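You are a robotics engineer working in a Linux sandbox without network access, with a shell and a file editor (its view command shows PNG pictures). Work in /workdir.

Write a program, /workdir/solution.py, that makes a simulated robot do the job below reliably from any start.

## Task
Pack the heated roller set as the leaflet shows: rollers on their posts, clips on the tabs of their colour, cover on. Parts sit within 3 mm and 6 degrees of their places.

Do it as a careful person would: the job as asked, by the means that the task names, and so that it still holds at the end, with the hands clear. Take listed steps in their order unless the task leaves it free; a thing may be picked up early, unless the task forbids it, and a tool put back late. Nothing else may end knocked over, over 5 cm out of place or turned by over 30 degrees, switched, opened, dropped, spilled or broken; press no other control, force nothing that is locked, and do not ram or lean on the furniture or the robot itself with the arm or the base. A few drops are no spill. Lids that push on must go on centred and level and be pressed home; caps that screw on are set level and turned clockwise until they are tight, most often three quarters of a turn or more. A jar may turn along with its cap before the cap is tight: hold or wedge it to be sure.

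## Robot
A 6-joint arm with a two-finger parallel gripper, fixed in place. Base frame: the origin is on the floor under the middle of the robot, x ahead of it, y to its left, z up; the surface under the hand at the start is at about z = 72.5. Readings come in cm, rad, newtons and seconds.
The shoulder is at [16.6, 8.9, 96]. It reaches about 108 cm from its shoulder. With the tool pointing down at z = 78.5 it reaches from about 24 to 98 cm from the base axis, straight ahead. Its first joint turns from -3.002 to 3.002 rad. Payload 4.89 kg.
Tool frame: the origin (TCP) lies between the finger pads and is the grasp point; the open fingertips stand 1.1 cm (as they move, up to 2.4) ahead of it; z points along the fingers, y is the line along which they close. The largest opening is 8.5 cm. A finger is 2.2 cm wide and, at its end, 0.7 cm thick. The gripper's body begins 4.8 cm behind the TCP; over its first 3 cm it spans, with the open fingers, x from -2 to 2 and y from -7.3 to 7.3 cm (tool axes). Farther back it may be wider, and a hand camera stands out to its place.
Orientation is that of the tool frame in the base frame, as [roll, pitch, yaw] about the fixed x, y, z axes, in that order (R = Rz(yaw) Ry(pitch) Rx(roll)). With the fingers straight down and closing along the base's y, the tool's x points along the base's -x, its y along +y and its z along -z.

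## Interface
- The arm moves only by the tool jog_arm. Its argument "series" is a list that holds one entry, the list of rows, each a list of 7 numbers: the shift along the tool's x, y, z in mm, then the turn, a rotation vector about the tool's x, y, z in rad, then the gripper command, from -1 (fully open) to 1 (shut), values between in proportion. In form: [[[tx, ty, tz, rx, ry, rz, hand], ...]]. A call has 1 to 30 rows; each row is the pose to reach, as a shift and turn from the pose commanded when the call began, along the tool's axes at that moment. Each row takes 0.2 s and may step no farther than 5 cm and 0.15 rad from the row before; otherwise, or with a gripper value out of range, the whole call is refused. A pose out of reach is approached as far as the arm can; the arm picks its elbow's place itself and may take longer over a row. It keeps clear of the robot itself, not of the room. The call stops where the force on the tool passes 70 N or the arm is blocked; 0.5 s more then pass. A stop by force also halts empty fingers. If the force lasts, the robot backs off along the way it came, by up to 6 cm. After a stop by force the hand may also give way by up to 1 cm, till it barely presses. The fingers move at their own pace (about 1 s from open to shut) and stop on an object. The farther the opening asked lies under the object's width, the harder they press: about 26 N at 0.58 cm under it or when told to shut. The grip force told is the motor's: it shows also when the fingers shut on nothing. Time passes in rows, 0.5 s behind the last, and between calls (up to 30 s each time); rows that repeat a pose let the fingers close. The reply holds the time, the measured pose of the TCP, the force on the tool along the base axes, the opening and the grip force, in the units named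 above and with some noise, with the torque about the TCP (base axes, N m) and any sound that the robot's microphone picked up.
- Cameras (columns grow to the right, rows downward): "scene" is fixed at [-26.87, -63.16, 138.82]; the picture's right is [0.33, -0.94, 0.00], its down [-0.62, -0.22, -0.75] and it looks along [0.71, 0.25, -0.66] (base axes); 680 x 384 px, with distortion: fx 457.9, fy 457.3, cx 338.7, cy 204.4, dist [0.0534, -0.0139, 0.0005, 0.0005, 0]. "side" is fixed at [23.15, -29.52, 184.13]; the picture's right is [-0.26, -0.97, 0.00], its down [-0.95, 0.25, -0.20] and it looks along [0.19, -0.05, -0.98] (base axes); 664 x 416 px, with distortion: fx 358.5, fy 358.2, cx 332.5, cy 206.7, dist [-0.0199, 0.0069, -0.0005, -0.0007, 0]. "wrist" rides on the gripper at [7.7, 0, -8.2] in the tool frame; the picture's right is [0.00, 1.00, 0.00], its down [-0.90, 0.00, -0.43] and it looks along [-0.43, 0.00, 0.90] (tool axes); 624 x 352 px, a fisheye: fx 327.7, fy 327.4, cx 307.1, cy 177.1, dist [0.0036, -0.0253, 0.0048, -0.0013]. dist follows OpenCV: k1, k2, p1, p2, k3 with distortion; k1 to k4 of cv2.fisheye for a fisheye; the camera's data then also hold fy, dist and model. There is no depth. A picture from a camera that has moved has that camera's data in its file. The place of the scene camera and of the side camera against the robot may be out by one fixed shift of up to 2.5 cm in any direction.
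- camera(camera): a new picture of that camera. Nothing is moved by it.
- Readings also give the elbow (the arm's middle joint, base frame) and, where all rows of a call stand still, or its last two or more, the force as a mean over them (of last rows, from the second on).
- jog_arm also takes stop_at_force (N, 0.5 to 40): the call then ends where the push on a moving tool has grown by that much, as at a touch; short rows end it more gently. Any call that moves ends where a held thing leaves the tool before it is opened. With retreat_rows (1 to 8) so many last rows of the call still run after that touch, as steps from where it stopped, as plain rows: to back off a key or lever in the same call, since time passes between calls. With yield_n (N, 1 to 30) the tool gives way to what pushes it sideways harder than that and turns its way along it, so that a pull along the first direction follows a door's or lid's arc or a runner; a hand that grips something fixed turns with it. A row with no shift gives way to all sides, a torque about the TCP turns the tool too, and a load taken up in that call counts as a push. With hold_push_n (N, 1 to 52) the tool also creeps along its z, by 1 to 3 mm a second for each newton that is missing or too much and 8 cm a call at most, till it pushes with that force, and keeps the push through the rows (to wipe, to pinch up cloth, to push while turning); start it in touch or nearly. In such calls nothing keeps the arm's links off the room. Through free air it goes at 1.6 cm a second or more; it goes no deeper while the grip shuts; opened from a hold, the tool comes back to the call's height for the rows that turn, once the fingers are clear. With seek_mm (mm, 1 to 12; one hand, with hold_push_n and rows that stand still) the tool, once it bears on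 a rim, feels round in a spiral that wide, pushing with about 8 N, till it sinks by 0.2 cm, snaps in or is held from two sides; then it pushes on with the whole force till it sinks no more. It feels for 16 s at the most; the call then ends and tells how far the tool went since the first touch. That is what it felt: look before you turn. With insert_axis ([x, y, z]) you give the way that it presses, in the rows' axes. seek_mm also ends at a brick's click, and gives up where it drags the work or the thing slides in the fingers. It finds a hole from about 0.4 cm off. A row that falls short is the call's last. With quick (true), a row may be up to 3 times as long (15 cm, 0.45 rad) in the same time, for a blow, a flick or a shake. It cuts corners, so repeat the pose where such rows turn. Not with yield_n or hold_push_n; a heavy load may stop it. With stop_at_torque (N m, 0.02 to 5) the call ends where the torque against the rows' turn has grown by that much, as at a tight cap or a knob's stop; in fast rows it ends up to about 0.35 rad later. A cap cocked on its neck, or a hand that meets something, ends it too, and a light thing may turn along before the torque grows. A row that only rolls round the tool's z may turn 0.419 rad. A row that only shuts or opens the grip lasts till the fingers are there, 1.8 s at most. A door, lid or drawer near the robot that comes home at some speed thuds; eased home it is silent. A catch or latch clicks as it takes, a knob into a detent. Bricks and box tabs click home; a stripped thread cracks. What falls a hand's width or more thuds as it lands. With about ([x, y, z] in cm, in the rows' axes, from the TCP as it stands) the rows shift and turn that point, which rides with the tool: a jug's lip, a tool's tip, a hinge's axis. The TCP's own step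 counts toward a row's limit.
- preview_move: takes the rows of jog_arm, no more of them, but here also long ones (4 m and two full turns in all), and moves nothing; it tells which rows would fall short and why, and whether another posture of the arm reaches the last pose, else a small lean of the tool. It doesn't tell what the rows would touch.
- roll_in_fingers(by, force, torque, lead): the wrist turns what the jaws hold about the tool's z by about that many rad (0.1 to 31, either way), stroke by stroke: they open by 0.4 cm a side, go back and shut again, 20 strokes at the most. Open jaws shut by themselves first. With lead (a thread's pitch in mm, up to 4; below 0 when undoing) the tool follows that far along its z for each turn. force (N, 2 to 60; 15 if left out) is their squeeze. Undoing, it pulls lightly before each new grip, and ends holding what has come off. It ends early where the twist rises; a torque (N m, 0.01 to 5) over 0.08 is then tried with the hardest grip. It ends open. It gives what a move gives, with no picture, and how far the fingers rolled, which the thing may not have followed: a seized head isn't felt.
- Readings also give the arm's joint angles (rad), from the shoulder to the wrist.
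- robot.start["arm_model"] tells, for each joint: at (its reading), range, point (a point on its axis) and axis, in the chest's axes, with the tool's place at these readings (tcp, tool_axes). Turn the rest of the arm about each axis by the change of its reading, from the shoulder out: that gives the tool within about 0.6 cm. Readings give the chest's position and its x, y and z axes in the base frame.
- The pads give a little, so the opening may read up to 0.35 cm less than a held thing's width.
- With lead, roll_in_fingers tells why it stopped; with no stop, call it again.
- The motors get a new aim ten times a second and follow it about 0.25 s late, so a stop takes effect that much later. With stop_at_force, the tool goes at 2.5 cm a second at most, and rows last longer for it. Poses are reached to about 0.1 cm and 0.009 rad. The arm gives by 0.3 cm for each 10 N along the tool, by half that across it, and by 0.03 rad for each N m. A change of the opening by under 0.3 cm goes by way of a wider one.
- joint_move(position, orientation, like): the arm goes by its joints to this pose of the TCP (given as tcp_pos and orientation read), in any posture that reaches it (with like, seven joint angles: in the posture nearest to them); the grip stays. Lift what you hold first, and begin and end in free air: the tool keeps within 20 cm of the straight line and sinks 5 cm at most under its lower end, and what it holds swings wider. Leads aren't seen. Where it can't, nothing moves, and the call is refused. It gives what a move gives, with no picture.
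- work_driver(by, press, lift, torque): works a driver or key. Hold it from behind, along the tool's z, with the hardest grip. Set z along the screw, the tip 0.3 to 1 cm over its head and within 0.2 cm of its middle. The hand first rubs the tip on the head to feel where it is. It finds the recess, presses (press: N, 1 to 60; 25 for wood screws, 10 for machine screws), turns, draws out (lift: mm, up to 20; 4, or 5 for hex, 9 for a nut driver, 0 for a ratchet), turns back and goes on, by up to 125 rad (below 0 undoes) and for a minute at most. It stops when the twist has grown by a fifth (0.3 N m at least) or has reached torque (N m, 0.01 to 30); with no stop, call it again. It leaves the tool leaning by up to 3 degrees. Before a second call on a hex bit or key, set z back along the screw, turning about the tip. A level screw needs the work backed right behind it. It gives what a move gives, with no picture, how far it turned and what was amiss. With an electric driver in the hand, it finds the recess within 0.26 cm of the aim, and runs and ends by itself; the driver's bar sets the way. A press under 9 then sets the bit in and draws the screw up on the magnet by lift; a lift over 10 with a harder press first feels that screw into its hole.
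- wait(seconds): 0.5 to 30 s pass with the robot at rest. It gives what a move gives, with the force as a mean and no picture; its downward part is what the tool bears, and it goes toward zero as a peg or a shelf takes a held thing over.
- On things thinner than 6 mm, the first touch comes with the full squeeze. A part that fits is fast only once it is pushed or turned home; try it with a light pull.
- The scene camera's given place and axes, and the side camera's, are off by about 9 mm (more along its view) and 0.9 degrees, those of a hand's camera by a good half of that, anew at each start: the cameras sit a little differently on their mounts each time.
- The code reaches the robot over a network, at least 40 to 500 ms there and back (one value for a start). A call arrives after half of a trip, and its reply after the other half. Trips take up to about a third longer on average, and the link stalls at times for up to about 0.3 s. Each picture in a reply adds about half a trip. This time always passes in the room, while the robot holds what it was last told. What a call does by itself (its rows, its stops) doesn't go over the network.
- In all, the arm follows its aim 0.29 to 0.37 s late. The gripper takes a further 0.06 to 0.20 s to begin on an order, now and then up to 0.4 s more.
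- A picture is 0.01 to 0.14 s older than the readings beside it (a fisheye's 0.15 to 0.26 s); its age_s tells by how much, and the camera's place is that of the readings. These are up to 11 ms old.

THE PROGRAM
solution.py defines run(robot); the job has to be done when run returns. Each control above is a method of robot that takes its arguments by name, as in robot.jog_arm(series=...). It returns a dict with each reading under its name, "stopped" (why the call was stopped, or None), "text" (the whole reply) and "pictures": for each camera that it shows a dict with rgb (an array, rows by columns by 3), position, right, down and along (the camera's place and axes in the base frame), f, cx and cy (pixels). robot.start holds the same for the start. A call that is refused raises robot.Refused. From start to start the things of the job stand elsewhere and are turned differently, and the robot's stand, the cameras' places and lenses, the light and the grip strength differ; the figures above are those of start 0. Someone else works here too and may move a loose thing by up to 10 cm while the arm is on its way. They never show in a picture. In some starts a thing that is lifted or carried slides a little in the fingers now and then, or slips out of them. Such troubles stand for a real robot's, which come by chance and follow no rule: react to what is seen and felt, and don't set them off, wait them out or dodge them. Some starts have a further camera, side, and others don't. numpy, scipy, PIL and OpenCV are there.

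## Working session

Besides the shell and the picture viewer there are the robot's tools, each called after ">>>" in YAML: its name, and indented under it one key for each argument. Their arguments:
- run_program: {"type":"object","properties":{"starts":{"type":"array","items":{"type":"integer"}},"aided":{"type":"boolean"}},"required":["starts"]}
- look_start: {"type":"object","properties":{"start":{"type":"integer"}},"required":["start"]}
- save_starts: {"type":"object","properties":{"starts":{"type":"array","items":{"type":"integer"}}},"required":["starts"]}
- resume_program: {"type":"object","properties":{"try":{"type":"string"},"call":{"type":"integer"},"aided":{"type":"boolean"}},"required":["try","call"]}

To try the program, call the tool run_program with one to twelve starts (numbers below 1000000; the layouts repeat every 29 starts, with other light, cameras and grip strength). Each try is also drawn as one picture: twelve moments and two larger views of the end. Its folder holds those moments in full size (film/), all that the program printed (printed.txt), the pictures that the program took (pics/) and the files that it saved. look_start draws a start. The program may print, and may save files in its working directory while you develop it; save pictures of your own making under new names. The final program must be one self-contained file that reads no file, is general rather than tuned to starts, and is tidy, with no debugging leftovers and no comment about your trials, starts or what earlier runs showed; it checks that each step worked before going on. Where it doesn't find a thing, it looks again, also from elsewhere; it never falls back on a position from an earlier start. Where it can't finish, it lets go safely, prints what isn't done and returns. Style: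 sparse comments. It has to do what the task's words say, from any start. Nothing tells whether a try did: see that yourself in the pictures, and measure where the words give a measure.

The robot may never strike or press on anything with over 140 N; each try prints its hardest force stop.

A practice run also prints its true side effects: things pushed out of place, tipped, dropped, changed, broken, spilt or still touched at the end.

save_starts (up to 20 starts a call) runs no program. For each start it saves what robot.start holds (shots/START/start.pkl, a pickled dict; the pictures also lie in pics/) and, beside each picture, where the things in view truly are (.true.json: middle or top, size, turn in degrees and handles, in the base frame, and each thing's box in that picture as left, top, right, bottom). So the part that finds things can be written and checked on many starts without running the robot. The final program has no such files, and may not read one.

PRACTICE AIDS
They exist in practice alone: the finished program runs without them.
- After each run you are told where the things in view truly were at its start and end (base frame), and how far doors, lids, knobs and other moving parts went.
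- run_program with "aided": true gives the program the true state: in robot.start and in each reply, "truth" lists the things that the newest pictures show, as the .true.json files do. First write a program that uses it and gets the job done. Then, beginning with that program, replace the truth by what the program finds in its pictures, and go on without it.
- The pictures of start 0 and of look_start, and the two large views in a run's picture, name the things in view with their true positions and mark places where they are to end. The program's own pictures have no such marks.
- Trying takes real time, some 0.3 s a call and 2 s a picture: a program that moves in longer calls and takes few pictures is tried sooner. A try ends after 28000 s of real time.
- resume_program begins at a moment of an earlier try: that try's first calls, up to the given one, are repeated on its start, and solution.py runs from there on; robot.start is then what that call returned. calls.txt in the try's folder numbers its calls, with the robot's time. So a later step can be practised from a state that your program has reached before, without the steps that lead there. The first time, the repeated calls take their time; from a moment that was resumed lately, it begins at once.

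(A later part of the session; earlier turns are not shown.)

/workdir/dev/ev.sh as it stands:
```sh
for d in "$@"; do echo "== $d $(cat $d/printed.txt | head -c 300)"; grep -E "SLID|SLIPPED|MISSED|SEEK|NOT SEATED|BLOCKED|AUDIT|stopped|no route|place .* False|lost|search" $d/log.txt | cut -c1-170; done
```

>>> run_program:
  starts: [48,49,64,68,77,78,87,106,107,135]

```text
start 48: the program ran to its end; ended at 578 s after 246 calls; force stops 0; side effects: none; picture: runs/014_start48/film.png
truly, at the start (base frame, cm): large roller middle [46.4, -41.1, 75.5], turned -36.0 degrees; large roller middle [36.1, -17.8, 75.5], turned -103.0 degrees; large roller middle [33.0, -35.5, 75.5], turned -61.0 degrees; large roller middle [65.3, -31.3, 75.5], turned 134.0 degrees; medium roller middle [52.0, 6.5, 75.5], turned -110.0 degrees; medium roller middle [40.3, -11.4, 75.5], turned -78.0 degrees; medium roller middle [45.4, -27.5, 75.5], turned -71.0 degrees; medium roller middle [52.2, -25.2, 75.5], turned 31.0 degrees; small roller middle [55.6, -59.8, 75.5], turned -143.0 degrees; small roller middle [62.2, 4.9, 75.5], turned -117.0 degrees; small roller middle [30.4, -43.8, 75.5], turned -107.0 degrees; small roller middle [39.2, -33.6, 75.5], turned 149.0 degrees; roller clip middle [67.3, 11.1, 74.2], turned 43.0 degrees; roller clip middle [87.0, 27.0, 74.2], turned -44.0 degrees; roller clip middle [52.1, -0.2, 74.2], turned 111.0 degrees; roller clip middle [92.8, 33.4, 74.2], turned -175.0 degrees
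truly, at the end (base frame, cm): large roller middle [69.3, -14.2, 79.3], turned -11.0 degrees; large roller middle [73.3, -10.2, 79.3], turned -98.0 degrees; large roller middle [77.2, -6.3, 79.3], turned -45.0 degrees; large roller middle [65.4, -18.2, 79.3], turned -154.0 degrees; medium roller middle [65.3, -10.1, 79.3], turned -134.0 degrees; medium roller middle [73.2, -2.2, 79.3], turned -73.0 degrees; medium roller middle [61.3, -14.1, 79.3], turned -76.0 degrees; medium roller middle [69.2, -6.2, 79.3], turned 37.0 degrees; small roller middle [65.4, -2.3, 79.3], turned -157.0 degrees; small roller middle [69.3, 1.6, 79.3], turned -82.0 degrees; small roller middle [57.4, -10.3, 79.3], turned -43.0 degrees; small roller middle [61.4, -6.3, 79.3], turned -176.0 degrees; roller clip middle [61.5, -20.2, 78.0], turned 45.0 degrees; roller clip middle [63.5, -22.3, 78.0], turned -135.0 degrees; roller clip middle [57.5, -16.2, 78.0], turned 45.0 degrees; roller clip middle [59.6, -18.2, 78.0], turned -135.0 degrees

start 49: the program ran to its end; ended at 659 s after 248 calls; force stops 0; side effects: none; picture: runs/014_start49/film.png
truly, at the start (base frame, cm): large roller middle [27.3, -73.1, 75.5], turned 178.0 degrees; large roller middle [34.1, -82.1, 75.5], turned -164.0 degrees; large roller middle [42.3, -96.7, 75.5], turned 4.0 degrees; large roller middle [34.9, -93.1, 75.5], turned 7.0 degrees; medium roller middle [47.7, -75.5, 75.5], turned -140.0 degrees; medium roller middle [32.9, -65.5, 75.5], turned 71.0 degrees; medium roller middle [40.0, -64.8, 75.5], turned 142.0 degrees; medium roller middle [8.8, -73.8, 75.5], turned -61.0 degrees; small roller middle [22.5, -91.1, 75.5], turned -31.0 degrees; small roller middle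 [46.5, -80.9, 75.5], turned -96.0 degrees; small roller middle [25.5, -63.6, 75.5], turned -163.0 degrees; small roller middle [19.6, -84.0, 75.5], turned 94.0 degrees; roller clip middle [50.4, -39.9, 74.2], turned 71.0 degrees; roller clip middle [65.6, -30.4, 74.2], turned 133.0 degrees; roller clip middle [42.6, -50.4, 74.2], turned 73.0 degrees; roller clip middle [79.2, -9.2, 74.2], turned 74.0 degrees
truly, at the end (base frame, cm): large roller middle [58.7, -60.2, 79.3], turned -177.0 degrees; large roller middle [54.8, -64.2, 79.3], turned -79.0 degrees; large roller middle [66.6, -52.2, 79.3], turned -20.0 degrees; large roller middle [62.7, -56.3, 79.3], turned -48.0 degrees; medium roller middle [58.5, -52.1, 79.3], turned -135.0 degrees; medium roller middle [54.6, -56.1, 79.3], turned 86.0 degrees; medium roller middle [62.5, -48.2, 79.3], turned 176.0 degrees; medium roller middle [50.7, -60.1, 79.3], turned -76.0 degrees; small roller middle [58.8, -44.3, 79.3], turned 14.0 degrees; small roller middle [54.7, -48.3, 79.3], turned -91.0 degrees; small roller middle [46.8, -56.3, 79.3], turned -159.0 degrees; small roller middle [50.8, -52.3, 79.3], turned 129.0 degrees; roller clip middle [52.9, -68.3, 78.0], turned 45.0 degrees; roller clip middle [50.8, -66.2, 78.0], turned 45.0 degrees; roller clip middle [46.8, -62.2, 78.0], turned 45.0 degrees; roller clip middle [48.9, -64.2, 78.0], turned 45.0 degrees

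start 64: the program ran to its end; ended at 615 s after 233 calls; force stops 0; side effects: none; picture: runs/014_start64/film.png
truly, at the start (base frame, cm): large roller middle [48.7, -81.4, 75.5], turned -56.0 degrees; large roller middle [44.3, -93.2, 75.5], turned -96.0 degrees; large roller middle [40.2, -71.1, 75.5], turned -70.0 degrees; large roller middle [44.4, -63.5, 75.5], turned 129.0 degrees; medium roller middle [22.8, -73.9, 75.5], turned -52.0 degrees; medium roller middle [36.5, -58.8, 75.5], turned -67.0 degrees; medium roller middle [31.2, -55.4, 75.5], turned 47.0 degrees; medium roller middle [28.9, -72.9, 75.5], turned -26.0 degrees; small roller middle [36.3, -76.7, 75.5], turned 56.0 degrees; small roller middle [23.1, -83.4, 75.5], turned -107.0 degrees; small roller middle [60.2, -72.3, 75.5], turned -162.0 degrees; small roller middle [20.5, -68.3, 75.5], turned -86.0 degrees; roller clip middle [47.9, -36.1, 74.2], turned 36.0 degrees; roller clip middle [69.5, -36.1, 74.2], turned -69.0 degrees; roller clip middle [42.5, -39.2, 74.2], turned -114.0 degrees; roller clip middle [55.7, -28.2, 74.2], turned -19.0 degrees
truly, at the end (base frame, cm): large roller middle [66.3, -52.8, 79.3], turned -81.0 degrees; large roller middle [70.2, -48.7, 79.3], turned -111.0 degrees; large roller middle [58.4, -60.5, 79.3], turned -84.0 degrees; large roller middle [62.3, -56.6, 79.3], turned 144.0 degrees; medium roller middle [66.1, -44.7, 79.3], turned -7.0 degrees; medium roller middle [54.2, -56.5, 79.3], turned -2.0 degrees; medium roller middle [58.1, -52.6, 79.3], turned 62.0 degrees; medium roller middle [62.1, -48.6, 79.3], turned -21.0 degrees; small roller middle [54.3, -48.8, 79.3], turned 71.0 degrees; small roller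 middle [50.4, -52.7, 79.3], turned -52.0 degrees; small roller middle [62.3, -40.9, 79.3], turned -127.0 degrees; small roller middle [58.3, -44.8, 79.3], turned -51.0 degrees; roller clip middle [56.5, -64.6, 78.0], turned 45.0 degrees; roller clip middle [54.4, -62.8, 78.0], turned -135.0 degrees; roller clip middle [50.3, -58.6, 78.0], turned -135.0 degrees; roller clip middle [52.4, -60.7, 78.0], turned -135.0 degrees

start 68: the program ran to its end; ended at 545 s after 228 calls; force stops 0; side effects: none; picture: runs/014_start68/film.png
truly, at the start (base frame, cm): large roller middle [47.1, -79.6, 75.5], turned 106.0 degrees; large roller middle [46.0, -70.4, 75.5], turned 116.0 degrees; large roller middle [38.2, -52.3, 75.5], turned 131.0 degrees; large roller middle [34.9, -59.8, 75.5], turned 59.0 degrees; medium roller middle [35.2, -75.6, 75.5], turned 101.0 degrees; medium roller middle [36.7, -37.7, 75.5], turned -168.0 degrees; medium roller middle [25.1, -55.1, 75.5], turned 20.0 degrees; medium roller middle [24.7, -46.8, 75.5], turned 67.0 degrees; small roller middle [30.6, -82.6, 75.5], turned 65.0 degrees; small roller middle [44.1, -26.9, 75.5], turned 100.0 degrees; small roller middle [53.4, -62.7, 75.5], turned 115.0 degrees; small roller middle [29.6, -63.8, 75.5], turned 6.0 degrees; roller clip middle [46.7, -23.0, 74.2], turned -35.0 degrees; roller clip middle [64.7, -15.2, 74.2], turned 164.0 degrees; roller clip middle [56.7, -14.8, 74.2], turned 144.0 degrees; roller clip middle [64.6, -5.7, 74.2], turned 98.0 degrees
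truly, at the end (base frame, cm): large roller middle [54.8, -50.0, 79.3], turned -169.0 degrees; large roller middle [58.7, -46.1, 79.3], turned 131.0 degrees; large roller middle [62.8, -42.1, 79.3], turned 116.0 degrees; large roller middle [66.7, -38.2, 79.3], turned 74.0 degrees; medium roller middle [62.5, -34.1, 79.3], turned 176.0 degrees; medium roller middle [50.7, -45.8, 79.3], turned -152.0 degrees; medium roller middle [54.7, -41.9, 79.3], turned 56.0 degrees; medium roller middle [58.6, -38.0, 79.3], turned 92.0 degrees; small roller middle [46.9, -42.1, 79.3], turned 119.0 degrees; small roller middle [54.8, -34.2, 79.3], turned 96.0 degrees; small roller middle [58.7, -30.1, 79.3], turned 141.0 degrees; small roller middle [50.9, -38.1, 79.3], turned 21.0 degrees; roller clip middle [52.9, -54.1, 78.0], turned -135.0 degrees; roller clip middle [50.8, -52.1, 78.0], turned 45.0 degrees; roller clip middle [48.9, -50.0, 78.0], turned 45.0 degrees; roller clip middle [46.8, -48.1, 78.0], turned 45.0 degrees

start 77: the program ran to its end; ended at 981 s after 359 calls; force stops 0; side effects: none; picture: runs/014_start77/film.png
truly, at the start (base frame, cm): large roller middle [46.4, -41.1, 75.5], turned -36.0 degrees; large roller middle [36.1, -17.8, 75.5], turned -103.0 degrees; large roller middle [33.0, -35.5, 75.5], turned -61.0 degrees; large roller middle [65.3, -31.3, 75.5], turned 134.0 degrees; medium roller middle [52.0, 6.5, 75.5], turned -110.0 degrees; medium roller middle [40.3, -11.4, 75.5], turned -78.0 degrees; medium roller middle [45.4, -27.5, 75.5], turned -71.0 degrees; medium roller middle [52.2, -25.2, 75.5], turned 31.0 degrees; small roller middle [55.6, -59.8, 75.5], turned -143.0 degrees; small roller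 middle [62.2, 4.9, 75.5], turned -117.0 degrees; small roller middle [30.4, -43.8, 75.5], turned -107.0 degrees; small roller middle [39.2, -33.6, 75.5], turned 149.0 degrees; roller clip middle [67.3, 11.1, 74.2], turned 43.0 degrees; roller clip middle [87.0, 27.0, 74.2], turned -44.0 degrees; roller clip middle [52.1, -0.2, 74.2], turned 111.0 degrees; roller clip middle [92.8, 33.4, 74.2], turned -175.0 degrees
truly, at the end (base frame, cm): large roller middle [73.3, -10.3, 79.3], turned -1.0 degrees; large roller middle [69.4, -14.3, 79.3], turned -98.0 degrees; large roller middle [77.3, -6.3, 79.3], turned -46.0 degrees; large roller middle [65.4, -18.2, 79.3], turned -151.0 degrees; medium roller middle [65.2, -10.1, 79.3], turned -134.0 degrees; medium roller middle [73.1, -2.2, 79.3], turned -73.0 degrees; medium roller middle [61.3, -14.1, 79.3], turned -76.0 degrees; medium roller middle [69.2, -6.2, 79.3], turned 47.0 degrees; small roller middle [65.4, -2.4, 79.3], turned -48.0 degrees; small roller middle [61.4, -6.3, 79.3], turned -112.0 degrees; small roller middle [57.5, -10.2, 79.3], turned -53.0 degrees; small roller middle [40.9, -25.9, 73.6], turned -138.0 degrees; roller clip middle [61.5, -20.3, 78.0], turned 45.0 degrees; roller clip middle [63.6, -22.3, 78.0], turned -135.0 degrees; roller clip middle [57.4, -16.1, 78.0], turned 45.0 degrees; roller clip middle [59.3, -18.1, 78.0], turned -135.0 degrees
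Not done: a teal roller could not be seated.
Not done: a teal roller is not in its place.
Not done: the cover is not in its place.

start 78: the program ran to its end; ended at 701 s after 269 calls; force stops 0; side effects: none; picture: runs/014_start78/film.png
truly, at the start (base frame, cm): large roller middle [27.3, -73.1, 75.5], turned 178.0 degrees; large roller middle [34.1, -82.1, 75.5], turned -164.0 degrees; large roller middle [42.3, -96.7, 75.5], turned 4.0 degrees; large roller middle [34.9, -93.1, 75.5], turned 7.0 degrees; medium roller middle [47.7, -75.5, 75.5], turned -140.0 degrees; medium roller middle [32.9, -65.5, 75.5], turned 71.0 degrees; medium roller middle [40.0, -64.8, 75.5], turned 142.0 degrees; medium roller middle [8.8, -73.8, 75.5], turned -61.0 degrees; small roller middle [22.5, -91.1, 75.5], turned -31.0 degrees; small roller middle [46.5, -80.9, 75.5], turned -96.0 degrees; small roller middle [25.5, -63.6, 75.5], turned -163.0 degrees; small roller middle [19.6, -84.0, 75.5], turned 94.0 degrees; roller clip middle [50.4, -39.9, 74.2], turned 71.0 degrees; roller clip middle [65.6, -30.4, 74.2], turned 133.0 degrees; roller clip middle [42.6, -50.4, 74.2], turned 73.0 degrees; roller clip middle [79.2, -9.2, 74.2], turned 74.0 degrees
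truly, at the end (base frame, cm): large roller middle [58.7, -58.7, 79.3], turned -178.0 degrees; large roller middle [54.7, -62.7, 79.3], turned -80.0 degrees; large roller middle [62.6, -54.8, 79.3], turned -20.0 degrees; large roller middle [66.7, -50.9, 79.3], turned 102.0 degrees; medium roller middle [58.6, -50.8, 79.3], turned -124.0 degrees; medium roller middle [54.6, -54.7, 79.3], turned 76.0 degrees; medium roller middle [62.5, -46.7, 79.3], turned 177.0 degrees; medium roller middle [50.7, -58.7, 79.3], turned 4.0 degrees; small roller middle [54.8, -47.0, 79.3], turned 4.0 degrees; small roller middle [58.7, -42.9, 79.3], turned -71.0 degrees; small roller middle [46.8, -54.9, 79.3], turned -169.0 degrees; small roller middle [50.7, -50.9, 79.3], turned 130.0 degrees; roller clip middle [50.9, -64.7, 78.0], turned 45.0 degrees; roller clip middle [52.9, -66.7, 78.0], turned 45.0 degrees; roller clip middle [46.9, -60.7, 78.0], turned 46.0 degrees; roller clip middle [48.8, -62.7, 78.0], turned 45.0 degrees

start 87: the program ran to its end; ended at 511 s after 219 calls; force stops 0; side effects: none; picture: runs/014_start87/film.png
truly, at the start (base frame, cm): large roller middle [22.4, -60.5, 75.5], turned -60.0 degrees; large roller middle [45.6, -52.3, 75.5], turned 178.0 degrees; large roller middle [44.7, -80.3, 75.5], turned -26.0 degrees; large roller middle [27.3, -37.2, 75.5], turned 54.0 degrees; medium roller middle [18.0, -47.2, 75.5], turned -87.0 degrees; medium roller middle [39.5, -56.5, 75.5], turned -168.0 degrees; medium roller middle [31.0, -42.5, 75.5], turned -32.0 degrees; medium roller middle [25.3, -50.0, 75.5], turned 78.0 degrees; small roller middle [37.6, -65.3, 75.5], turned -168.0 degrees; small roller middle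 [33.4, -79.0, 75.5], turned 20.0 degrees; small roller middle [8.2, -54.6, 75.5], turned -2.0 degrees; small roller middle [12.9, -50.4, 75.5], turned -150.0 degrees; roller clip middle [46.4, -20.7, 74.2], turned 81.0 degrees; roller clip middle [76.4, 10.0, 74.2], turned 106.0 degrees; roller clip middle [53.2, -8.2, 74.2], turned -139.0 degrees; roller clip middle [61.8, -9.1, 74.2], turned 42.0 degrees
truly, at the end (base frame, cm): large roller middle [58.8, -39.0, 79.3], turned -25.0 degrees; large roller middle [66.7, -31.1, 79.3], turned -167.0 degrees; large roller middle [54.8, -43.0, 79.3], turned 69.0 degrees; large roller middle [62.7, -35.1, 79.3], turned 99.0 degrees; medium roller middle [62.6, -27.0, 79.3], turned -112.0 degrees; medium roller middle [58.7, -30.9, 79.3], turned -123.0 degrees; medium roller middle [50.8, -38.9, 79.3], turned -17.0 degrees; medium roller middle [54.6, -34.8, 79.3], turned 93.0 degrees; small roller middle [46.9, -35.0, 79.3], turned -113.0 degrees; small roller middle [50.9, -31.1, 79.3], turned 55.0 degrees; small roller middle [54.9, -27.1, 79.3], turned 63.0 degrees; small roller middle [58.7, -23.1, 79.3], turned -55.0 degrees; roller clip middle [52.9, -47.1, 78.0], turned 45.0 degrees; roller clip middle [51.0, -45.0, 78.0], turned 45.0 degrees; roller clip middle [46.9, -40.9, 78.0], turned -135.0 degrees; roller clip middle [48.9, -43.0, 78.0], turned 45.0 degrees

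start 106: the program ran to its end; ended at 554 s after 228 calls; force stops 0; side effects: none; picture: runs/014_start106/film.png
truly, at the start (base frame, cm): large roller middle [46.4, -41.1, 75.5], turned -36.0 degrees; large roller middle [36.1, -17.8, 75.5], turned -103.0 degrees; large roller middle [33.0, -35.5, 75.5], turned -61.0 degrees; large roller middle [65.3, -31.3, 75.5], turned 134.0 degrees; medium roller middle [52.0, 6.5, 75.5], turned -110.0 degrees; medium roller middle [40.3, -11.4, 75.5], turned -78.0 degrees; medium roller middle [45.4, -27.5, 75.5], turned -71.0 degrees; medium roller middle [52.2, -25.2, 75.5], turned 31.0 degrees; small roller middle [55.6, -59.8, 75.5], turned -143.0 degrees; small roller middle [62.2, 4.9, 75.5], turned -117.0 degrees; small roller middle [30.4, -43.8, 75.5], turned -107.0 degrees; small roller middle [39.2, -33.6, 75.5], turned 149.0 degrees; roller clip middle [67.3, 11.1, 74.2], turned 43.0 degrees; roller clip middle [87.0, 27.0, 74.2], turned -44.0 degrees; roller clip middle [52.1, -0.2, 74.2], turned 111.0 degrees; roller clip middle [92.8, 33.4, 74.2], turned -175.0 degrees
truly, at the end (base frame, cm): large roller middle [65.4, -18.1, 79.3], turned -11.0 degrees; large roller middle [69.4, -14.1, 79.3], turned -98.0 degrees; large roller middle [77.3, -6.4, 79.3], turned -21.0 degrees; large roller middle [73.4, -10.3, 79.3], turned -161.0 degrees; medium roller middle [65.3, -10.1, 79.3], turned -144.0 degrees; medium roller middle [61.3, -14.1, 79.3], turned -73.0 degrees; medium roller middle [73.2, -2.3, 79.3], turned -76.0 degrees; medium roller middle [69.2, -6.2, 79.3], turned 46.0 degrees; small roller middle [69.4, 1.6, 79.3], turned -47.0 degrees; small roller middle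 [65.5, -2.3, 79.3], turned -112.0 degrees; small roller middle [57.5, -10.2, 79.3], turned -31.0 degrees; small roller middle [61.4, -6.3, 79.3], turned 164.0 degrees; roller clip middle [61.4, -20.2, 78.0], turned 45.0 degrees; roller clip middle [63.7, -22.3, 78.0], turned -135.0 degrees; roller clip middle [59.6, -18.3, 78.0], turned 46.0 degrees; roller clip middle [57.5, -16.1, 78.0], turned 45.0 degrees

start 107: the program ran to its end; ended at 591 s after 231 calls; force stops 0; side effects: none; picture: runs/014_start107/film.png
truly, at the start (base frame, cm): large roller middle [27.3, -73.1, 75.5], turned 178.0 degrees; large roller middle [34.1, -82.1, 75.5], turned -164.0 degrees; large roller middle [42.3, -96.7, 75.5], turned 4.0 degrees; large roller middle [34.9, -93.1, 75.5], turned 7.0 degrees; medium roller middle [47.7, -75.5, 75.5], turned -140.0 degrees; medium roller middle [32.9, -65.5, 75.5], turned 71.0 degrees; medium roller middle [40.0, -64.8, 75.5], turned 142.0 degrees; medium roller middle [8.8, -73.8, 75.5], turned -61.0 degrees; small roller middle [22.5, -91.1, 75.5], turned -31.0 degrees; small roller middle [46.5, -80.9, 75.5], turned -96.0 degrees; small roller middle [25.5, -63.6, 75.5], turned -163.0 degrees; small roller middle [19.6, -84.0, 75.5], turned 94.0 degrees; roller clip middle [50.4, -39.9, 74.2], turned 71.0 degrees; roller clip middle [65.6, -30.4, 74.2], turned 133.0 degrees; roller clip middle [42.6, -50.4, 74.2], turned 73.0 degrees; roller clip middle [79.2, -9.2, 74.2], turned 74.0 degrees
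truly, at the end (base frame, cm): large roller middle [58.7, -60.1, 79.3], turned -167.0 degrees; large roller middle [54.9, -64.2, 79.3], turned -79.0 degrees; large roller middle [66.7, -52.2, 79.3], turned -61.0 degrees; large roller middle [62.7, -56.3, 79.3], turned 82.0 degrees; medium roller middle [58.7, -52.1, 79.3], turned -134.0 degrees; medium roller middle [54.7, -56.0, 79.3], turned 86.0 degrees; medium roller middle [62.6, -48.2, 79.3], turned 177.0 degrees; medium roller middle [50.7, -60.0, 79.3], turned -46.0 degrees; small roller middle [58.7, -44.3, 79.3], turned 14.0 degrees; small roller middle [54.9, -48.3, 79.3], turned -91.0 degrees; small roller middle [46.9, -56.2, 79.3], turned -169.0 degrees; small roller middle [50.9, -52.3, 79.3], turned 129.0 degrees; roller clip middle [50.9, -66.3, 78.0], turned 45.0 degrees; roller clip middle [52.9, -68.2, 78.0], turned 45.0 degrees; roller clip middle [46.9, -62.2, 78.0], turned 45.0 degrees; roller clip middle [48.8, -64.1, 78.0], turned 45.0 degrees

start 135: the program ran to its end; ended at 592 s after 243 calls; force stops 0; side effects: none; picture: runs/014_start135/film.png
truly, at the start (base frame, cm): large roller middle [46.4, -41.1, 75.5], turned -36.0 degrees; large roller middle [36.1, -17.8, 75.5], turned -103.0 degrees; large roller middle [33.0, -35.5, 75.5], turned -61.0 degrees; large roller middle [65.3, -31.3, 75.5], turned 134.0 degrees; medium roller middle [52.0, 6.5, 75.5], turned -110.0 degrees; medium roller middle [40.3, -11.4, 75.5], turned -78.0 degrees; medium roller middle [45.4, -27.5, 75.5], turned -71.0 degrees; medium roller middle [52.2, -25.2, 75.5], turned 31.0 degrees; small roller middle [55.6, -59.8, 75.5], turned -143.0 degrees; small roller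 middle [62.2, 4.9, 75.5], turned -117.0 degrees; small roller middle [30.4, -43.8, 75.5], turned -107.0 degrees; small roller middle [39.2, -33.6, 75.5], turned 149.0 degrees; roller clip middle [67.3, 11.1, 74.2], turned 43.0 degrees; roller clip middle [87.0, 27.0, 74.2], turned -44.0 degrees; roller clip middle [52.1, -0.2, 74.2], turned 111.0 degrees; roller clip middle [92.8, 33.4, 74.2], turned -175.0 degrees
truly, at the end (base frame, cm): large roller middle [73.0, -10.5, 79.3], turned 0.0 degrees; large roller middle [69.1, -14.4, 79.3], turned -98.0 degrees; large roller middle [77.0, -6.5, 79.3], turned -46.0 degrees; large roller middle [65.1, -18.4, 79.3], turned -151.0 degrees; medium roller middle [65.0, -10.4, 79.3], turned -134.0 degrees; medium roller middle [68.8, -6.5, 79.3], turned -42.0 degrees; medium roller middle [61.0, -14.3, 79.3], turned -76.0 degrees; medium roller middle [72.8, -2.5, 79.3], turned 47.0 degrees; small roller middle [65.1, -2.7, 79.3], turned -137.0 degrees; small roller middle [69.0, 1.4, 79.3], turned -82.0 degrees; small roller middle [57.2, -10.6, 79.3], turned -53.0 degrees; small roller middle [61.1, -6.6, 79.3], turned -176.0 degrees; roller clip middle [61.2, -20.4, 78.0], turned 45.0 degrees; roller clip middle [63.3, -22.5, 78.0], turned -135.0 degrees; roller clip middle [59.2, -18.4, 78.0], turned 45.0 degrees; roller clip middle [57.2, -16.6, 78.0], turned -135.0 degrees
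```

```bash
cd /workdir; ls; ls runs | tail -30; wc -l src/*.py; sh dev/ev.sh runs/014_* 2>&1 | head -150
```

```text
dev
pics
runs
shots
solution.py
src
start0
view
012_start49
012_start50
012_start51
012_start52
012_start53
012_start54
012_start55
012_start56
012_start57
012_start59
013_start47
013_start48
013_start49
013_start52
013_start60
013_start61
013_start62
013_start63
013_start65
013_start66
014_start106
014_start107
014_start135
014_start48
014_start49
014_start64
014_start68
014_start77
014_start78
014_start87
  152 src/a_core.py
  146 src/b_view.py
  112 src/c_base.py
  205 src/d_things.py
  308 src/e_bench.py
  117 src/f_arm.py
  175 src/g_plan.py
  426 src/h_job.py
 1641 total
== runs/014_start106 
== runs/014_start107 
== runs/014_start135 
 79  214  333 no route
 79  214  334 no route
 79  214  334 place a pink clip False 2.0 [74.7  14.31 75.87] [ 0.34  0.12 -0.93]
157  410  633 SEEK -0.08 [-0.12 -0.23] None
== runs/014_start48 
 59  164  272 MISSED [-0.05  0.07 -0.  ]
 61  165  275 lost a pink clip [92.76 33.37 72.61] 0.0
 92  250  377 place a pink clip False 2.7 [76.06 14.11 75.58] [-0.71  0.26 -0.66]
103  276  410 SLID
== runs/014_start49 
 20   54  129 lost a teal roller [ 25.51 -63.66  72.54] 0.37
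 25   86  161 MISSED [0.04 0.01 0.03]
 27   88  164 lost a purple clip [ 65.58 -30.41  72.54] 0.0
== runs/014_start64 
== runs/014_start68 
 74  208  296 place a purple clip False 2.8 [ 19.41 -67.98  76.01] [ 0.04 -0.24 -0.97]
217  521  730 lost the cover [ 78.05 -20.94  72.5 ] 0.0
== runs/014_start77 Not done: a teal roller could not be seated.
Not done: a teal roller is not in its place.
Not done: the cover is not in its place.
 20   55  157 search ['a pink roller'] [60.43 -3.91 72.55]
 54  161  271 NOT SEATED
 59  176  284   stopped: stopped in row 10: the held thing left the tool; the commanded pose is now the measured one []
 59  176  284 SLIPPED a purple clip [65.93 -0.98 85.62] stopped in row 10: the held thing left the tool; the commanded pose is now the measured one
 59  176  284 search ['a purple clip'] [66.03 -1.08 72.55]
 81  244  366 place a pink clip False 2.4 [75.68 14.22 75.84] [-0.44  0.16 -0.88]
124  366  508 place a teal clip False 1.7 [ 42.1  -51.59  76.03] [-0.  0. -1.]
143  419  572 place a purple clip False 1.5 [73.89 14.87 76.  ] [ 0.63 -0.23 -0.75]
246  666  884   stopped: stopped in row 3: it sank and bears again, or is held from two sides; the commanded pose is now the measured one []
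246  666  884 SEEK -0.0 [ 0.06 -0.01] stopped in row 3: it sank and bears again, or is held from two sides; the commanded pose is now the measured one
254  683  900   stopped: stopped in row 12: the held thing left the tool; the commanded pose is now the measured one ['heard: thud']
254  683  900 SLIPPED a teal roller [ 52.79 -16.94  89.17] stopped in row 12: the held thing left the tool; the commanded pose is now the measured one
254  683  900 search ['a teal roller'] [ 52.74 -16.95  72.55]
259  700  915 MISSED [-0.42  0.24  0.18]
290  783  999 MISSED [2.29 0.13 2.62]
301  816 1026 MISSED [2.17 0.02 2.36]
312  850 1051 MISSED [2.17 0.05 2.36]
323  882 1076 MISSED [2.36 0.2  2.82]
334  914 1101 MISSED [2.25 0.19 2.54]
345  945 1125 MISSED [ 2.2  -0.07  2.63]
356  977 1149 MISSED [ 2.08 -0.13  2.24]
== runs/014_start78 
112  308  436 SLID
112  308  437 place a purple roller False 3.4 [ 28.3  -76.36  78.47] [ 0.58 -0.49 -0.65]
125  357  520 SEEK 4.62 [0.04 0.12] None
130  381  571 SEEK 4.59 [ 0.11 -0.02] None
131  382  574 place a purple roller False 3.3 [ 28.47 -76.5   77.92] [-0.  0. -1.]
149  436  650   stopped: stopped in row 3: it sank and bears again, or is held from two sides; the commanded pose is now the measured one []
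149  436  650 SEEK 0.03 [-0.01  0.14] stopped in row 3: it sank and bears again, or is held from two sides; the commanded pose is now the measured one
== runs/014_start87 
 20   54   84 lost a pink roller [ 18.   -47.19  72.68] 0.89
```

```bash
cd /workdir; cat src/a_core.py src/b_view.py src/c_base.py
```

```text
"""Packs the heated roller set: clips, then large, medium and small rollers, then the cover.

Lengths are in cm, angles in rad, poses are 4 x 4 matrices in the robot's base frame.
"""
import collections
import functools
import itertools

import cv2
import numpy as np
from scipy.ndimage import gaussian_filter1d, map_coordinates
from scipy.signal import fftconvolve
from scipy.spatial.distance import cdist
from scipy.spatial.transform import Rotation

DEG = np.pi / 180
UP = np.array([0.0, 0.0, 1.0])
TABLE_GUESS = 72.5

COLOURS = ("purple", "pink", "teal")
ROLLER_LENGTH = 6.0
ROLLER_RADIUS = {"purple": 1.8, "pink": 1.45, "teal": 1.15}
DISC_RADIUS = {"purple": 0.97, "pink": 0.78, "teal": 0.59}
RIM = 0.46
CLIP_HALF, CLIP_HEIGHT = 0.9, 3.4
KNOB_HALF, KNOB_LEVEL = np.array([2.94, 0.78, 1.07]), 8.71
COVER_HALF, COVER_HEIGHT = np.array([13.3, 9.3]), 7.7
LEAFLET_HALF, LEAFLET_HEIGHT, LEAFLET_DEPTH, LEAFLET_SLOPE = 21.4, 27.5, 19.5, 60 * DEG

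# The base's own frame: origin on the table under its middle, x toward the tabs.
BODY_HALF, LEDGE = np.array([13.5, 9.5]), 3.0
DECK_HALF, DECK, DECK_ROUND = np.array([12.825, 8.825]), 3.8, 0.28
POST_X, POST_TOP = (-10.2, -4.6, 1.0, 6.6), 8.1
POST_Y = {"purple": 5.61, "pink": -0.2, "teal": -5.61}
POST_RADIUS = {"purple": 1.04, "pink": 0.78, "teal": 0.5}
TAB_X, TAB_TOP = 10.81, 6.15
TAB_Y = {"purple": (7.2, 4.32), "pink": (1.44, -1.44), "teal": (-4.32, -7.2)}


# ---------------------------------------------------------------- geometry

def pose(p=(0, 0, 0), R=None):
    T = np.eye(4)
    T[:3, 3] = p
    if R is not None:
        T[:3, :3] = R
    return T


def turn(vector):
    return Rotation.from_rotvec(vector).as_matrix()


def rotvec(R):
    return Rotation.from_matrix(R[:3, :3]).as_rotvec()


def yawed(angle):
    c, s = np.cos(angle), np.sin(angle)
    return np.array([[c, -s, 0], [s, c, 0], [0, 0, 1]])


def inverse(T):
    return pose(-T[:3, 3] @ T[:3, :3], T[:3, :3].T)


def apply(T, points):
    return np.asarray(points, float) @ T[:3, :3].T + T[:3, 3]


def shifted(T, shift):
    return pose(T[:3, 3] + shift, T[:3, :3])


def unit(v):
    return v / np.maximum(np.linalg.norm(v, axis=-1, keepdims=True), 1e-9)


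def wrap(angle):
    return (angle + np.pi) % (2 * np.pi) - np.pi


def bearing(v):
    return np.arctan2(v[1], v[0])


def apart(A, B):
    return np.linalg.norm(A[:2, 3] - B[:2, 3])


def tool_axes(heading, lean=0.0):
    """Fingers down, the camera looking toward the heading; lean tips the fingers that way."""
    return yawed(heading) @ turn([0, -lean, 0]) @ np.diag([-1.0, 1.0, -1.0])


def box(xs, ys, zs):
    return np.array(list(itertools.product(xs, ys, zs)), float)


def ring(count):
    angles = np.linspace(0, 2 * np.pi, count, endpoint=False)
    return np.c_[np.cos(angles), np.sin(angles), np.zeros(count)]


def cylinder(radius, low, high):
    return np.vstack([ring(20) * radius + UP * z for z in (low, high)])


def sight(start, toward):
    """Points along a line of sight."""
    return start + np.outer(np.arange(0.5, 30), unit(toward - start))


def ramp(x, zero, one):
    return np.clip((x - zero) / (one - zero), 0, 1)


def minimise(misses, x, scale=np.inf, rounds=8, nudge=1e-3):
    """Least squares in which misses well over scale count for little."""
    def cost(r):
        return (r * r).sum() if scale == np.inf else np.log1p((r / scale) ** 2).sum()

    x = np.array(x, float)
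    r = misses(x)
    for _ in range(rounds):
        J = np.array([misses(x + step) - r for step in np.eye(len(x)) * nudge]).T / nudge
        weighted = J.T / (1 + (r / scale) ** 2)
        step = np.linalg.solve(weighted @ J + 1e-6 * np.eye(len(x)), -weighted @ r)
        for shrink in (1, 0.4, 0.1):
            trial = misses(x + shrink * step)
            if cost(trial) < cost(r):
                x, r = x + shrink * step, trial
                break
        else:
            break
        if abs(step).max() < 2e-3:
            break
    return x, r


def fingertip(opening):
    """How far the fingertips stand ahead of the TCP."""
    return np.interp(opening, (0, 2, 4.25, 6.5, 8.5), (2.4, 2.4, 2.15, 1.75, 1.1))


def finger_boxes(opening, closed=None):
    tip, y = fingertip(closed or opening), opening / 2
    return [((-x, x), (side * near, side * far), (tip - back, tip - front))
            for side in (1, -1)
            for x, near, far, front, back in ((1.1, y, y + 0.7, 0, 3.8), (0.65, y, y + 1.4, 0.6, 4.1),
                                              (1.8, y, y + 3.0, 4.1, 5.5),
                                              (1.8, y / 2, y / 2 + 5.3, 5.5, 9.0))]


# ---------------------------------------------------------------- pictures

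def tints(rgb):
    """Per pixel: magenta against green, and blue against red."""
    r, g, b = np.log(cv2.GaussianBlur(rgb.astype(np.float32), (0, 0), 0.6) + 6).transpose(2, 0, 1)
    return r + b - 2 * g, b - r


def table_tint(rgb):
    """The tint of the blue-grey table top, against which all colours are judged."""
    magenta, blue = tints(rgb)
    light = rgb[..., 1]
    plain = (light > 60) & (light < 235)
    plain &= blue > np.percentile(blue[plain], 55)
    samples = np.c_[magenta[plain], blue[plain]]
    centre = np.median(samples, axis=0)
    everything = np.c_[magenta.ravel(), blue.ravel()]
    for _ in range(5):
        centre = everything[np.linalg.norm(everything - centre, axis=1) < 0.07].mean(axis=0)
    return centre


class View:
    """One picture of the wrist camera, with what each pixel looks like."""

    def __init__(self, picture, tool, opening, mount, tint):
        self.tool, self.opening = tool, opening
        self.focal = np.array([picture["f"], picture.get("fy", picture["f"])], float)
        self.middle = np.array([picture["cx"], picture["cy"]], float)
        self.dist = np.array(picture["dist"], float)
        self.remount(mount)
        self.rgb = picture["rgb"]
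        self.size = np.array(self.rgb.shape[1::-1])
        magenta, blue = tints(self.rgb)
        magenta, blue = magenta - np.float32(tint[0]), blue - np.float32(tint[1])
        green = self.rgb[..., 1].astype(np.float32)
        self.open = 1 - self.paint([apply(tool, box(*b)) for b in finger_boxes(opening)], 3)
        bare = (np.hypot(magenta, blue) < 0.09) & (green > 45) & (self.open > 0)
        level = np.median(green[bare]) if bare.sum() > 2000 else np.percentile(green, 75)
        self.light = green / np.float32(level)
        self.table = (bare & (self.light > 0.55)).astype(np.float32)
        self.dark = ramp(self.light, 0.75, 0.55)
        self.pale = 1 - self.dark
        self.white = ramp(self.light, 0.65, 0.85) * ramp(blue, -0.08, -0.16) * ramp(abs(magenta), 0.28, 0.16)
        weight = np.maximum(magenta, 0.01) ** 3
        hue = cv2.GaussianBlur(blue * weight, (0, 0), 1.5) / cv2.GaussianBlur(weight, (0, 0), 1.5)
        purple = ramp(hue, -0.22, -0.16)
        self.colour = {"purple": ramp(magenta, 0.1, 0.5) * purple,
                       "pink": ramp(magenta, 0.08, 0.36) * (1 - purple),
                       "teal": ramp(-magenta, 0.1, 0.5)}

    def remount(self, mount):
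        T = self.tool @ mount
        self.R, self.p = T[:3, :3], T[:3, 3]

    def project(self, points):
        q = (np.asarray(points, float) - self.p) @ self.R
        r = np.maximum(np.hypot(q[..., 0], q[..., 1]), 1e-9)
        angle = np.arctan2(r, q[..., 2])
        bent = angle * np.polyval([*self.dist[::-1], 1], np.minimum(angle, 1.2) ** 2)
        return q[..., :2] * (bent / r)[..., None] * self.focal + self.middle

    def rays(self, pixels):
        n = (np.asarray(pixels, float) - self.middle) / self.focal
        bent = np.maximum(np.linalg.norm(n, axis=-1, keepdims=True), 1e-9)
        angle = bent
        for _ in range(5):
            angle = bent / np.polyval([*self.dist[::-1], 1], angle ** 2)
        return np.concatenate([n / bent * np.sin(angle), np.cos(angle)], axis=-1) @ self.R.T

    def on_level(self, pixels, z):
        rays = self.rays(pixels)
        return self.p + rays * (z - self.p[2]) / np.minimum(rays[..., 2:], -1e-3)

    def sample(self, image, points):
        pixels = self.project(points)
        return map_coordinates(image, [pixels[..., 1], pixels[..., 0]], order=1)

    def sees(self, points):
        return self.sample(self.open, np.atleast_2d(points)) > 0.99

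    def paint(self, solids, grow=0):
        """A mask of what these convex solids cover."""
        mask = np.zeros(self.size[::-1], np.uint8)
        for corners in solids:
            if ((corners - self.p) @ self.R[:, 2]).min() > 0:
                outline = cv2.convexHull(np.round(self.project(corners) * 8).astype(np.int32))
                cv2.fillConvexPoly(mask, outline, 1, shift=3)
        if grow:
            mask = cv2.dilate(mask, cv2.getStructuringElement(cv2.MORPH_ELLIPSE, (2 * grow + 1,) * 2))
        return mask.astype(np.float32)

    def edges(self, points, across, span):
        """Where the light rises most along each direction: offsets, their contrast, and if in view."""
        steps = np.linspace(-span, span, 31)
        lines = points[:, None] + across[:, None] * steps[:, None]
        light = self.sample(self.light, lines)
        rise = gaussian_filter1d(light, 1.5, axis=1, order=1, mode="nearest")
        k, i = np.clip(rise.argmax(axis=1), 1, 29), np.arange(len(points))
        before, peak, after = rise[i, k - 1], rise[i, k], rise[i, k + 1]
        fine = np.clip((before - after) / 2 / np.minimum(before - 2 * peak + after, -1e-6), -1, 1)
        contrast = light[i, np.minimum(k + 6, 30)] - light[i, np.maximum(k - 6, 0)]
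        return steps[k] + fine * span / 15, contrast, self.sees(lines).all(axis=1)


class Plan:
    """A square grid on a level, to see pictures as from straight above."""

    def __init__(self, centre, z, half, cell):
        self.cell = cell
        steps = np.arange(-half, half, cell)
        x, y = np.meshgrid(centre[0] + steps, centre[1] + steps)
        self.points = np.dstack([x, y, np.full_like(x, z)])

    def warp(self, view, *images):
        pixels = view.project(self.points).astype(np.float32)
        return [cv2.remap(np.asarray(image, np.float32), pixels, None, cv2.INTER_LINEAR) for image in images]

    def merge(self, views, *names):
        """Each cell from the nearest view that shows it."""
        nearest = np.full(self.points.shape[:2], np.inf)
        layers = np.zeros((len(names), *nearest.shape), np.float32)
        for view in views:
            shown, *warped = self.warp(view, view.open, *(getattr(view, name) for name in names))
            distance = np.where(shown > 0.99, np.linalg.norm(self.points - view.p, axis=2), np.inf)
            layers = np.where(distance < nearest, warped, layers)
            nearest = np.minimum(nearest, distance)
        return layers

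    def mean(self, image, region, reach, yaw=0.0):
        """The mean of an image over region(x, y), laid at each cell with the given yaw."""
        count = int(reach / self.cell) + 1
        x, y = np.meshgrid(*[np.arange(-count, count + 1) * self.cell] * 2)
        c, s = np.cos(yaw), np.sin(yaw)
        kernel = region(c * x + s * y, c * y - s * x).astype(np.float32)
        return fftconvolve(image, kernel[::-1, ::-1] / kernel.sum(), "same")

    def best(self, score, yaws):
        """The highest of score(yaw) over all cells and yaws: its value, point and yaw."""
        peaks = []
        for yaw in yaws:
            _, value, _, (column, row) = cv2.minMaxLoc(score(yaw))
            peaks.append((value, self.points[row, column], yaw))
        return max(peaks, key=lambda peak: peak[0])


# ---------------------------------------------------------------- the base, the table, the leaflet

def deck_edges(base, view, span):
    """Points of the dark deck's outline against the white body, with the side each belongs to."""
    eye = apply(inverse(base), view.p)
    found, normals, offsets = [], [], []
    for axis, side in itertools.product((0, 1), (1, -1)):
        half, length = DECK_HALF[axis], DECK_HALF[1 - axis] - 1.2
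        slant = (half - side * eye[axis]) / (eye[2] - DECK)
        top = DECK_ROUND * (np.hypot(1, slant) - 1 - slant) + slant * (DECK - LEDGE)
        normal, along = side * np.eye(3)[axis], np.eye(3)[1 - axis]
        offset = half + max(top, 0)
        points = apply(base, normal * offset + np.outer(np.arange(-length, length, 0.4), along) + UP * LEDGE)
        across = np.tile(base[:3, :3] @ normal, (len(points), 1))
        shift, contrast, seen = view.edges(points, across, span)
        points = points + across * shift[:, None]
        good = seen & (contrast > 0.3) & (view.sample(view.dark, points - 0.45 * across) > 0.7)
        found.append(points[good])
        normals += [normal] * good.sum()
        offsets += [offset] * good.sum()
    return np.vstack(found), np.reshape(normals, (-1, 3)), np.array(offsets)


def fit_base(base, views):
    """The base's pose refined on the deck's outline, and how many points agree on each of its sides."""
    start, x = base, np.zeros(3)
    for span in (0.9, 0.5, 0.35):
        points, normals, offsets = zip(*(deck_edges(base, view, span) for view in views))
        points, normals, offsets = np.vstack(points), np.vstack(normals), np.concatenate(offsets)

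        def moved(x):
            return start @ pose((x[0], x[1], 0), yawed(x[2] / 10))

        def misses(x):
            return np.r_[(apply(inverse(moved(x)), points) * normals).sum(axis=1) - offsets, 0.05 * x]

        x, left = minimise(misses, x, span / 6)
        base = moved(x)
    return base, (normals[abs(left[:-3]) < 0.12] @ ring(4).T > 0.5).sum(axis=0)


def spans_corner(sides, least):
    return min(sides[:2] + sides[2:]) >= least


def find_base(views, near, table):
    plan = Plan(near, table + 3.4, 48, 0.4)
    dark, pale = plan.merge(views, "dark", "pale")

    def band(inner, outer):
        def region(x, y):
            out = np.maximum(abs(x) - DECK_HALF[0], abs(y) - DECK_HALF[1])
            return (out > inner) & (out < outer)
        return region

    def score(yaw):
        return plan.mean(dark - pale, band(-1.4, -0.1), 17, yaw) + plan.mean(pale - dark, band(0.1, 1.4), 17, yaw)

    value, point, yaw = plan.best(score, np.arange(0, 180, 4) * DEG)
    if value < 0.6:
        return None
    rough = pose((*point[:2], table), yawed(yaw))
    base, sides = max((fit_base(rough @ pose(shift), views) for shift in box((0, 1.2, -1.2, 2.4, -2.4), (0, 1.2, -1.2), [0])),
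                      key=lambda fit: np.sqrt(fit[1]).sum())
    log("find_base", round(value, 2), sides)
    if not spans_corner(sides, 20):
        return None

    def tabs_match(T):
        return sum(view.sample(view.colour[c], apply(T, box([TAB_X], TAB_Y[c], (5.0, 5.5, 6.0)))).sum()
                   for view in views for c in COLOURS)

    return max(base, base @ pose(R=yawed(np.pi)), key=tabs_match)


def find_table(views, base):
    """The table top's outline, as a convex polygon."""
    plan = Plan(base[:3, 3], base[2, 3], 100, 1.0)
    bare = cv2.morphologyEx(plan.merge(views, "table")[0].round().astype(np.uint8), cv2.MORPH_OPEN, np.ones((2, 2)))
    around = np.linalg.norm(plan.points - base[:3, 3], axis=2) < 15
    _, labels = cv2.connectedComponents(bare | around, connectivity=4)
    cells = plan.points[(labels == labels[around][0]) & (bare > 0)]
    return cv2.boxPoints(cv2.minAreaRect(cells[:, :2].astype(np.float32)))


def inside(outline, p):
    """How far inside the outline a point lies."""
    return cv2.pointPolygonTest(outline, (float(p[0]), float(p[1])), True)


def find_leaflet(views, base, outline):
    """The leaflet's frame: origin at the middle of its foot line, y toward its back."""
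    plan = Plan(base[:3, 3], base[2, 3], 60, 0.6)
    bare, white = plan.merge(views, "table", "white")
    corners = np.round((outline - plan.points[0, 0, :2]) / plan.cell).astype(np.int32)
    local = abs(apply(inverse(base), plan.points)[..., :2])
    white = white * cv2.fillConvexPoly(np.zeros_like(white), corners, 1) * (local > BODY_HALF + 1.5).any(axis=2)

    def sheet(x, y):
        return (abs(x) < LEAFLET_HALF) & (y > 0) & (y < 3.5)

    def around(x, y):
        return (abs(x) < LEAFLET_HALF + 2.5) & (y > -2.5) & (y < 3.5) & ~sheet(x, y)

    def score(yaw):
        return plan.mean(white - bare, sheet, 25, yaw) + plan.mean(bare - white, around, 25, yaw)

    _, _, yaw = plan.best(score, np.arange(0, 360, 5) * DEG)
    value, point, yaw = plan.best(score, yaw + np.arange(-4, 5) * DEG)
    return pose(point, yawed(yaw)) if value > 0.8 else None
```

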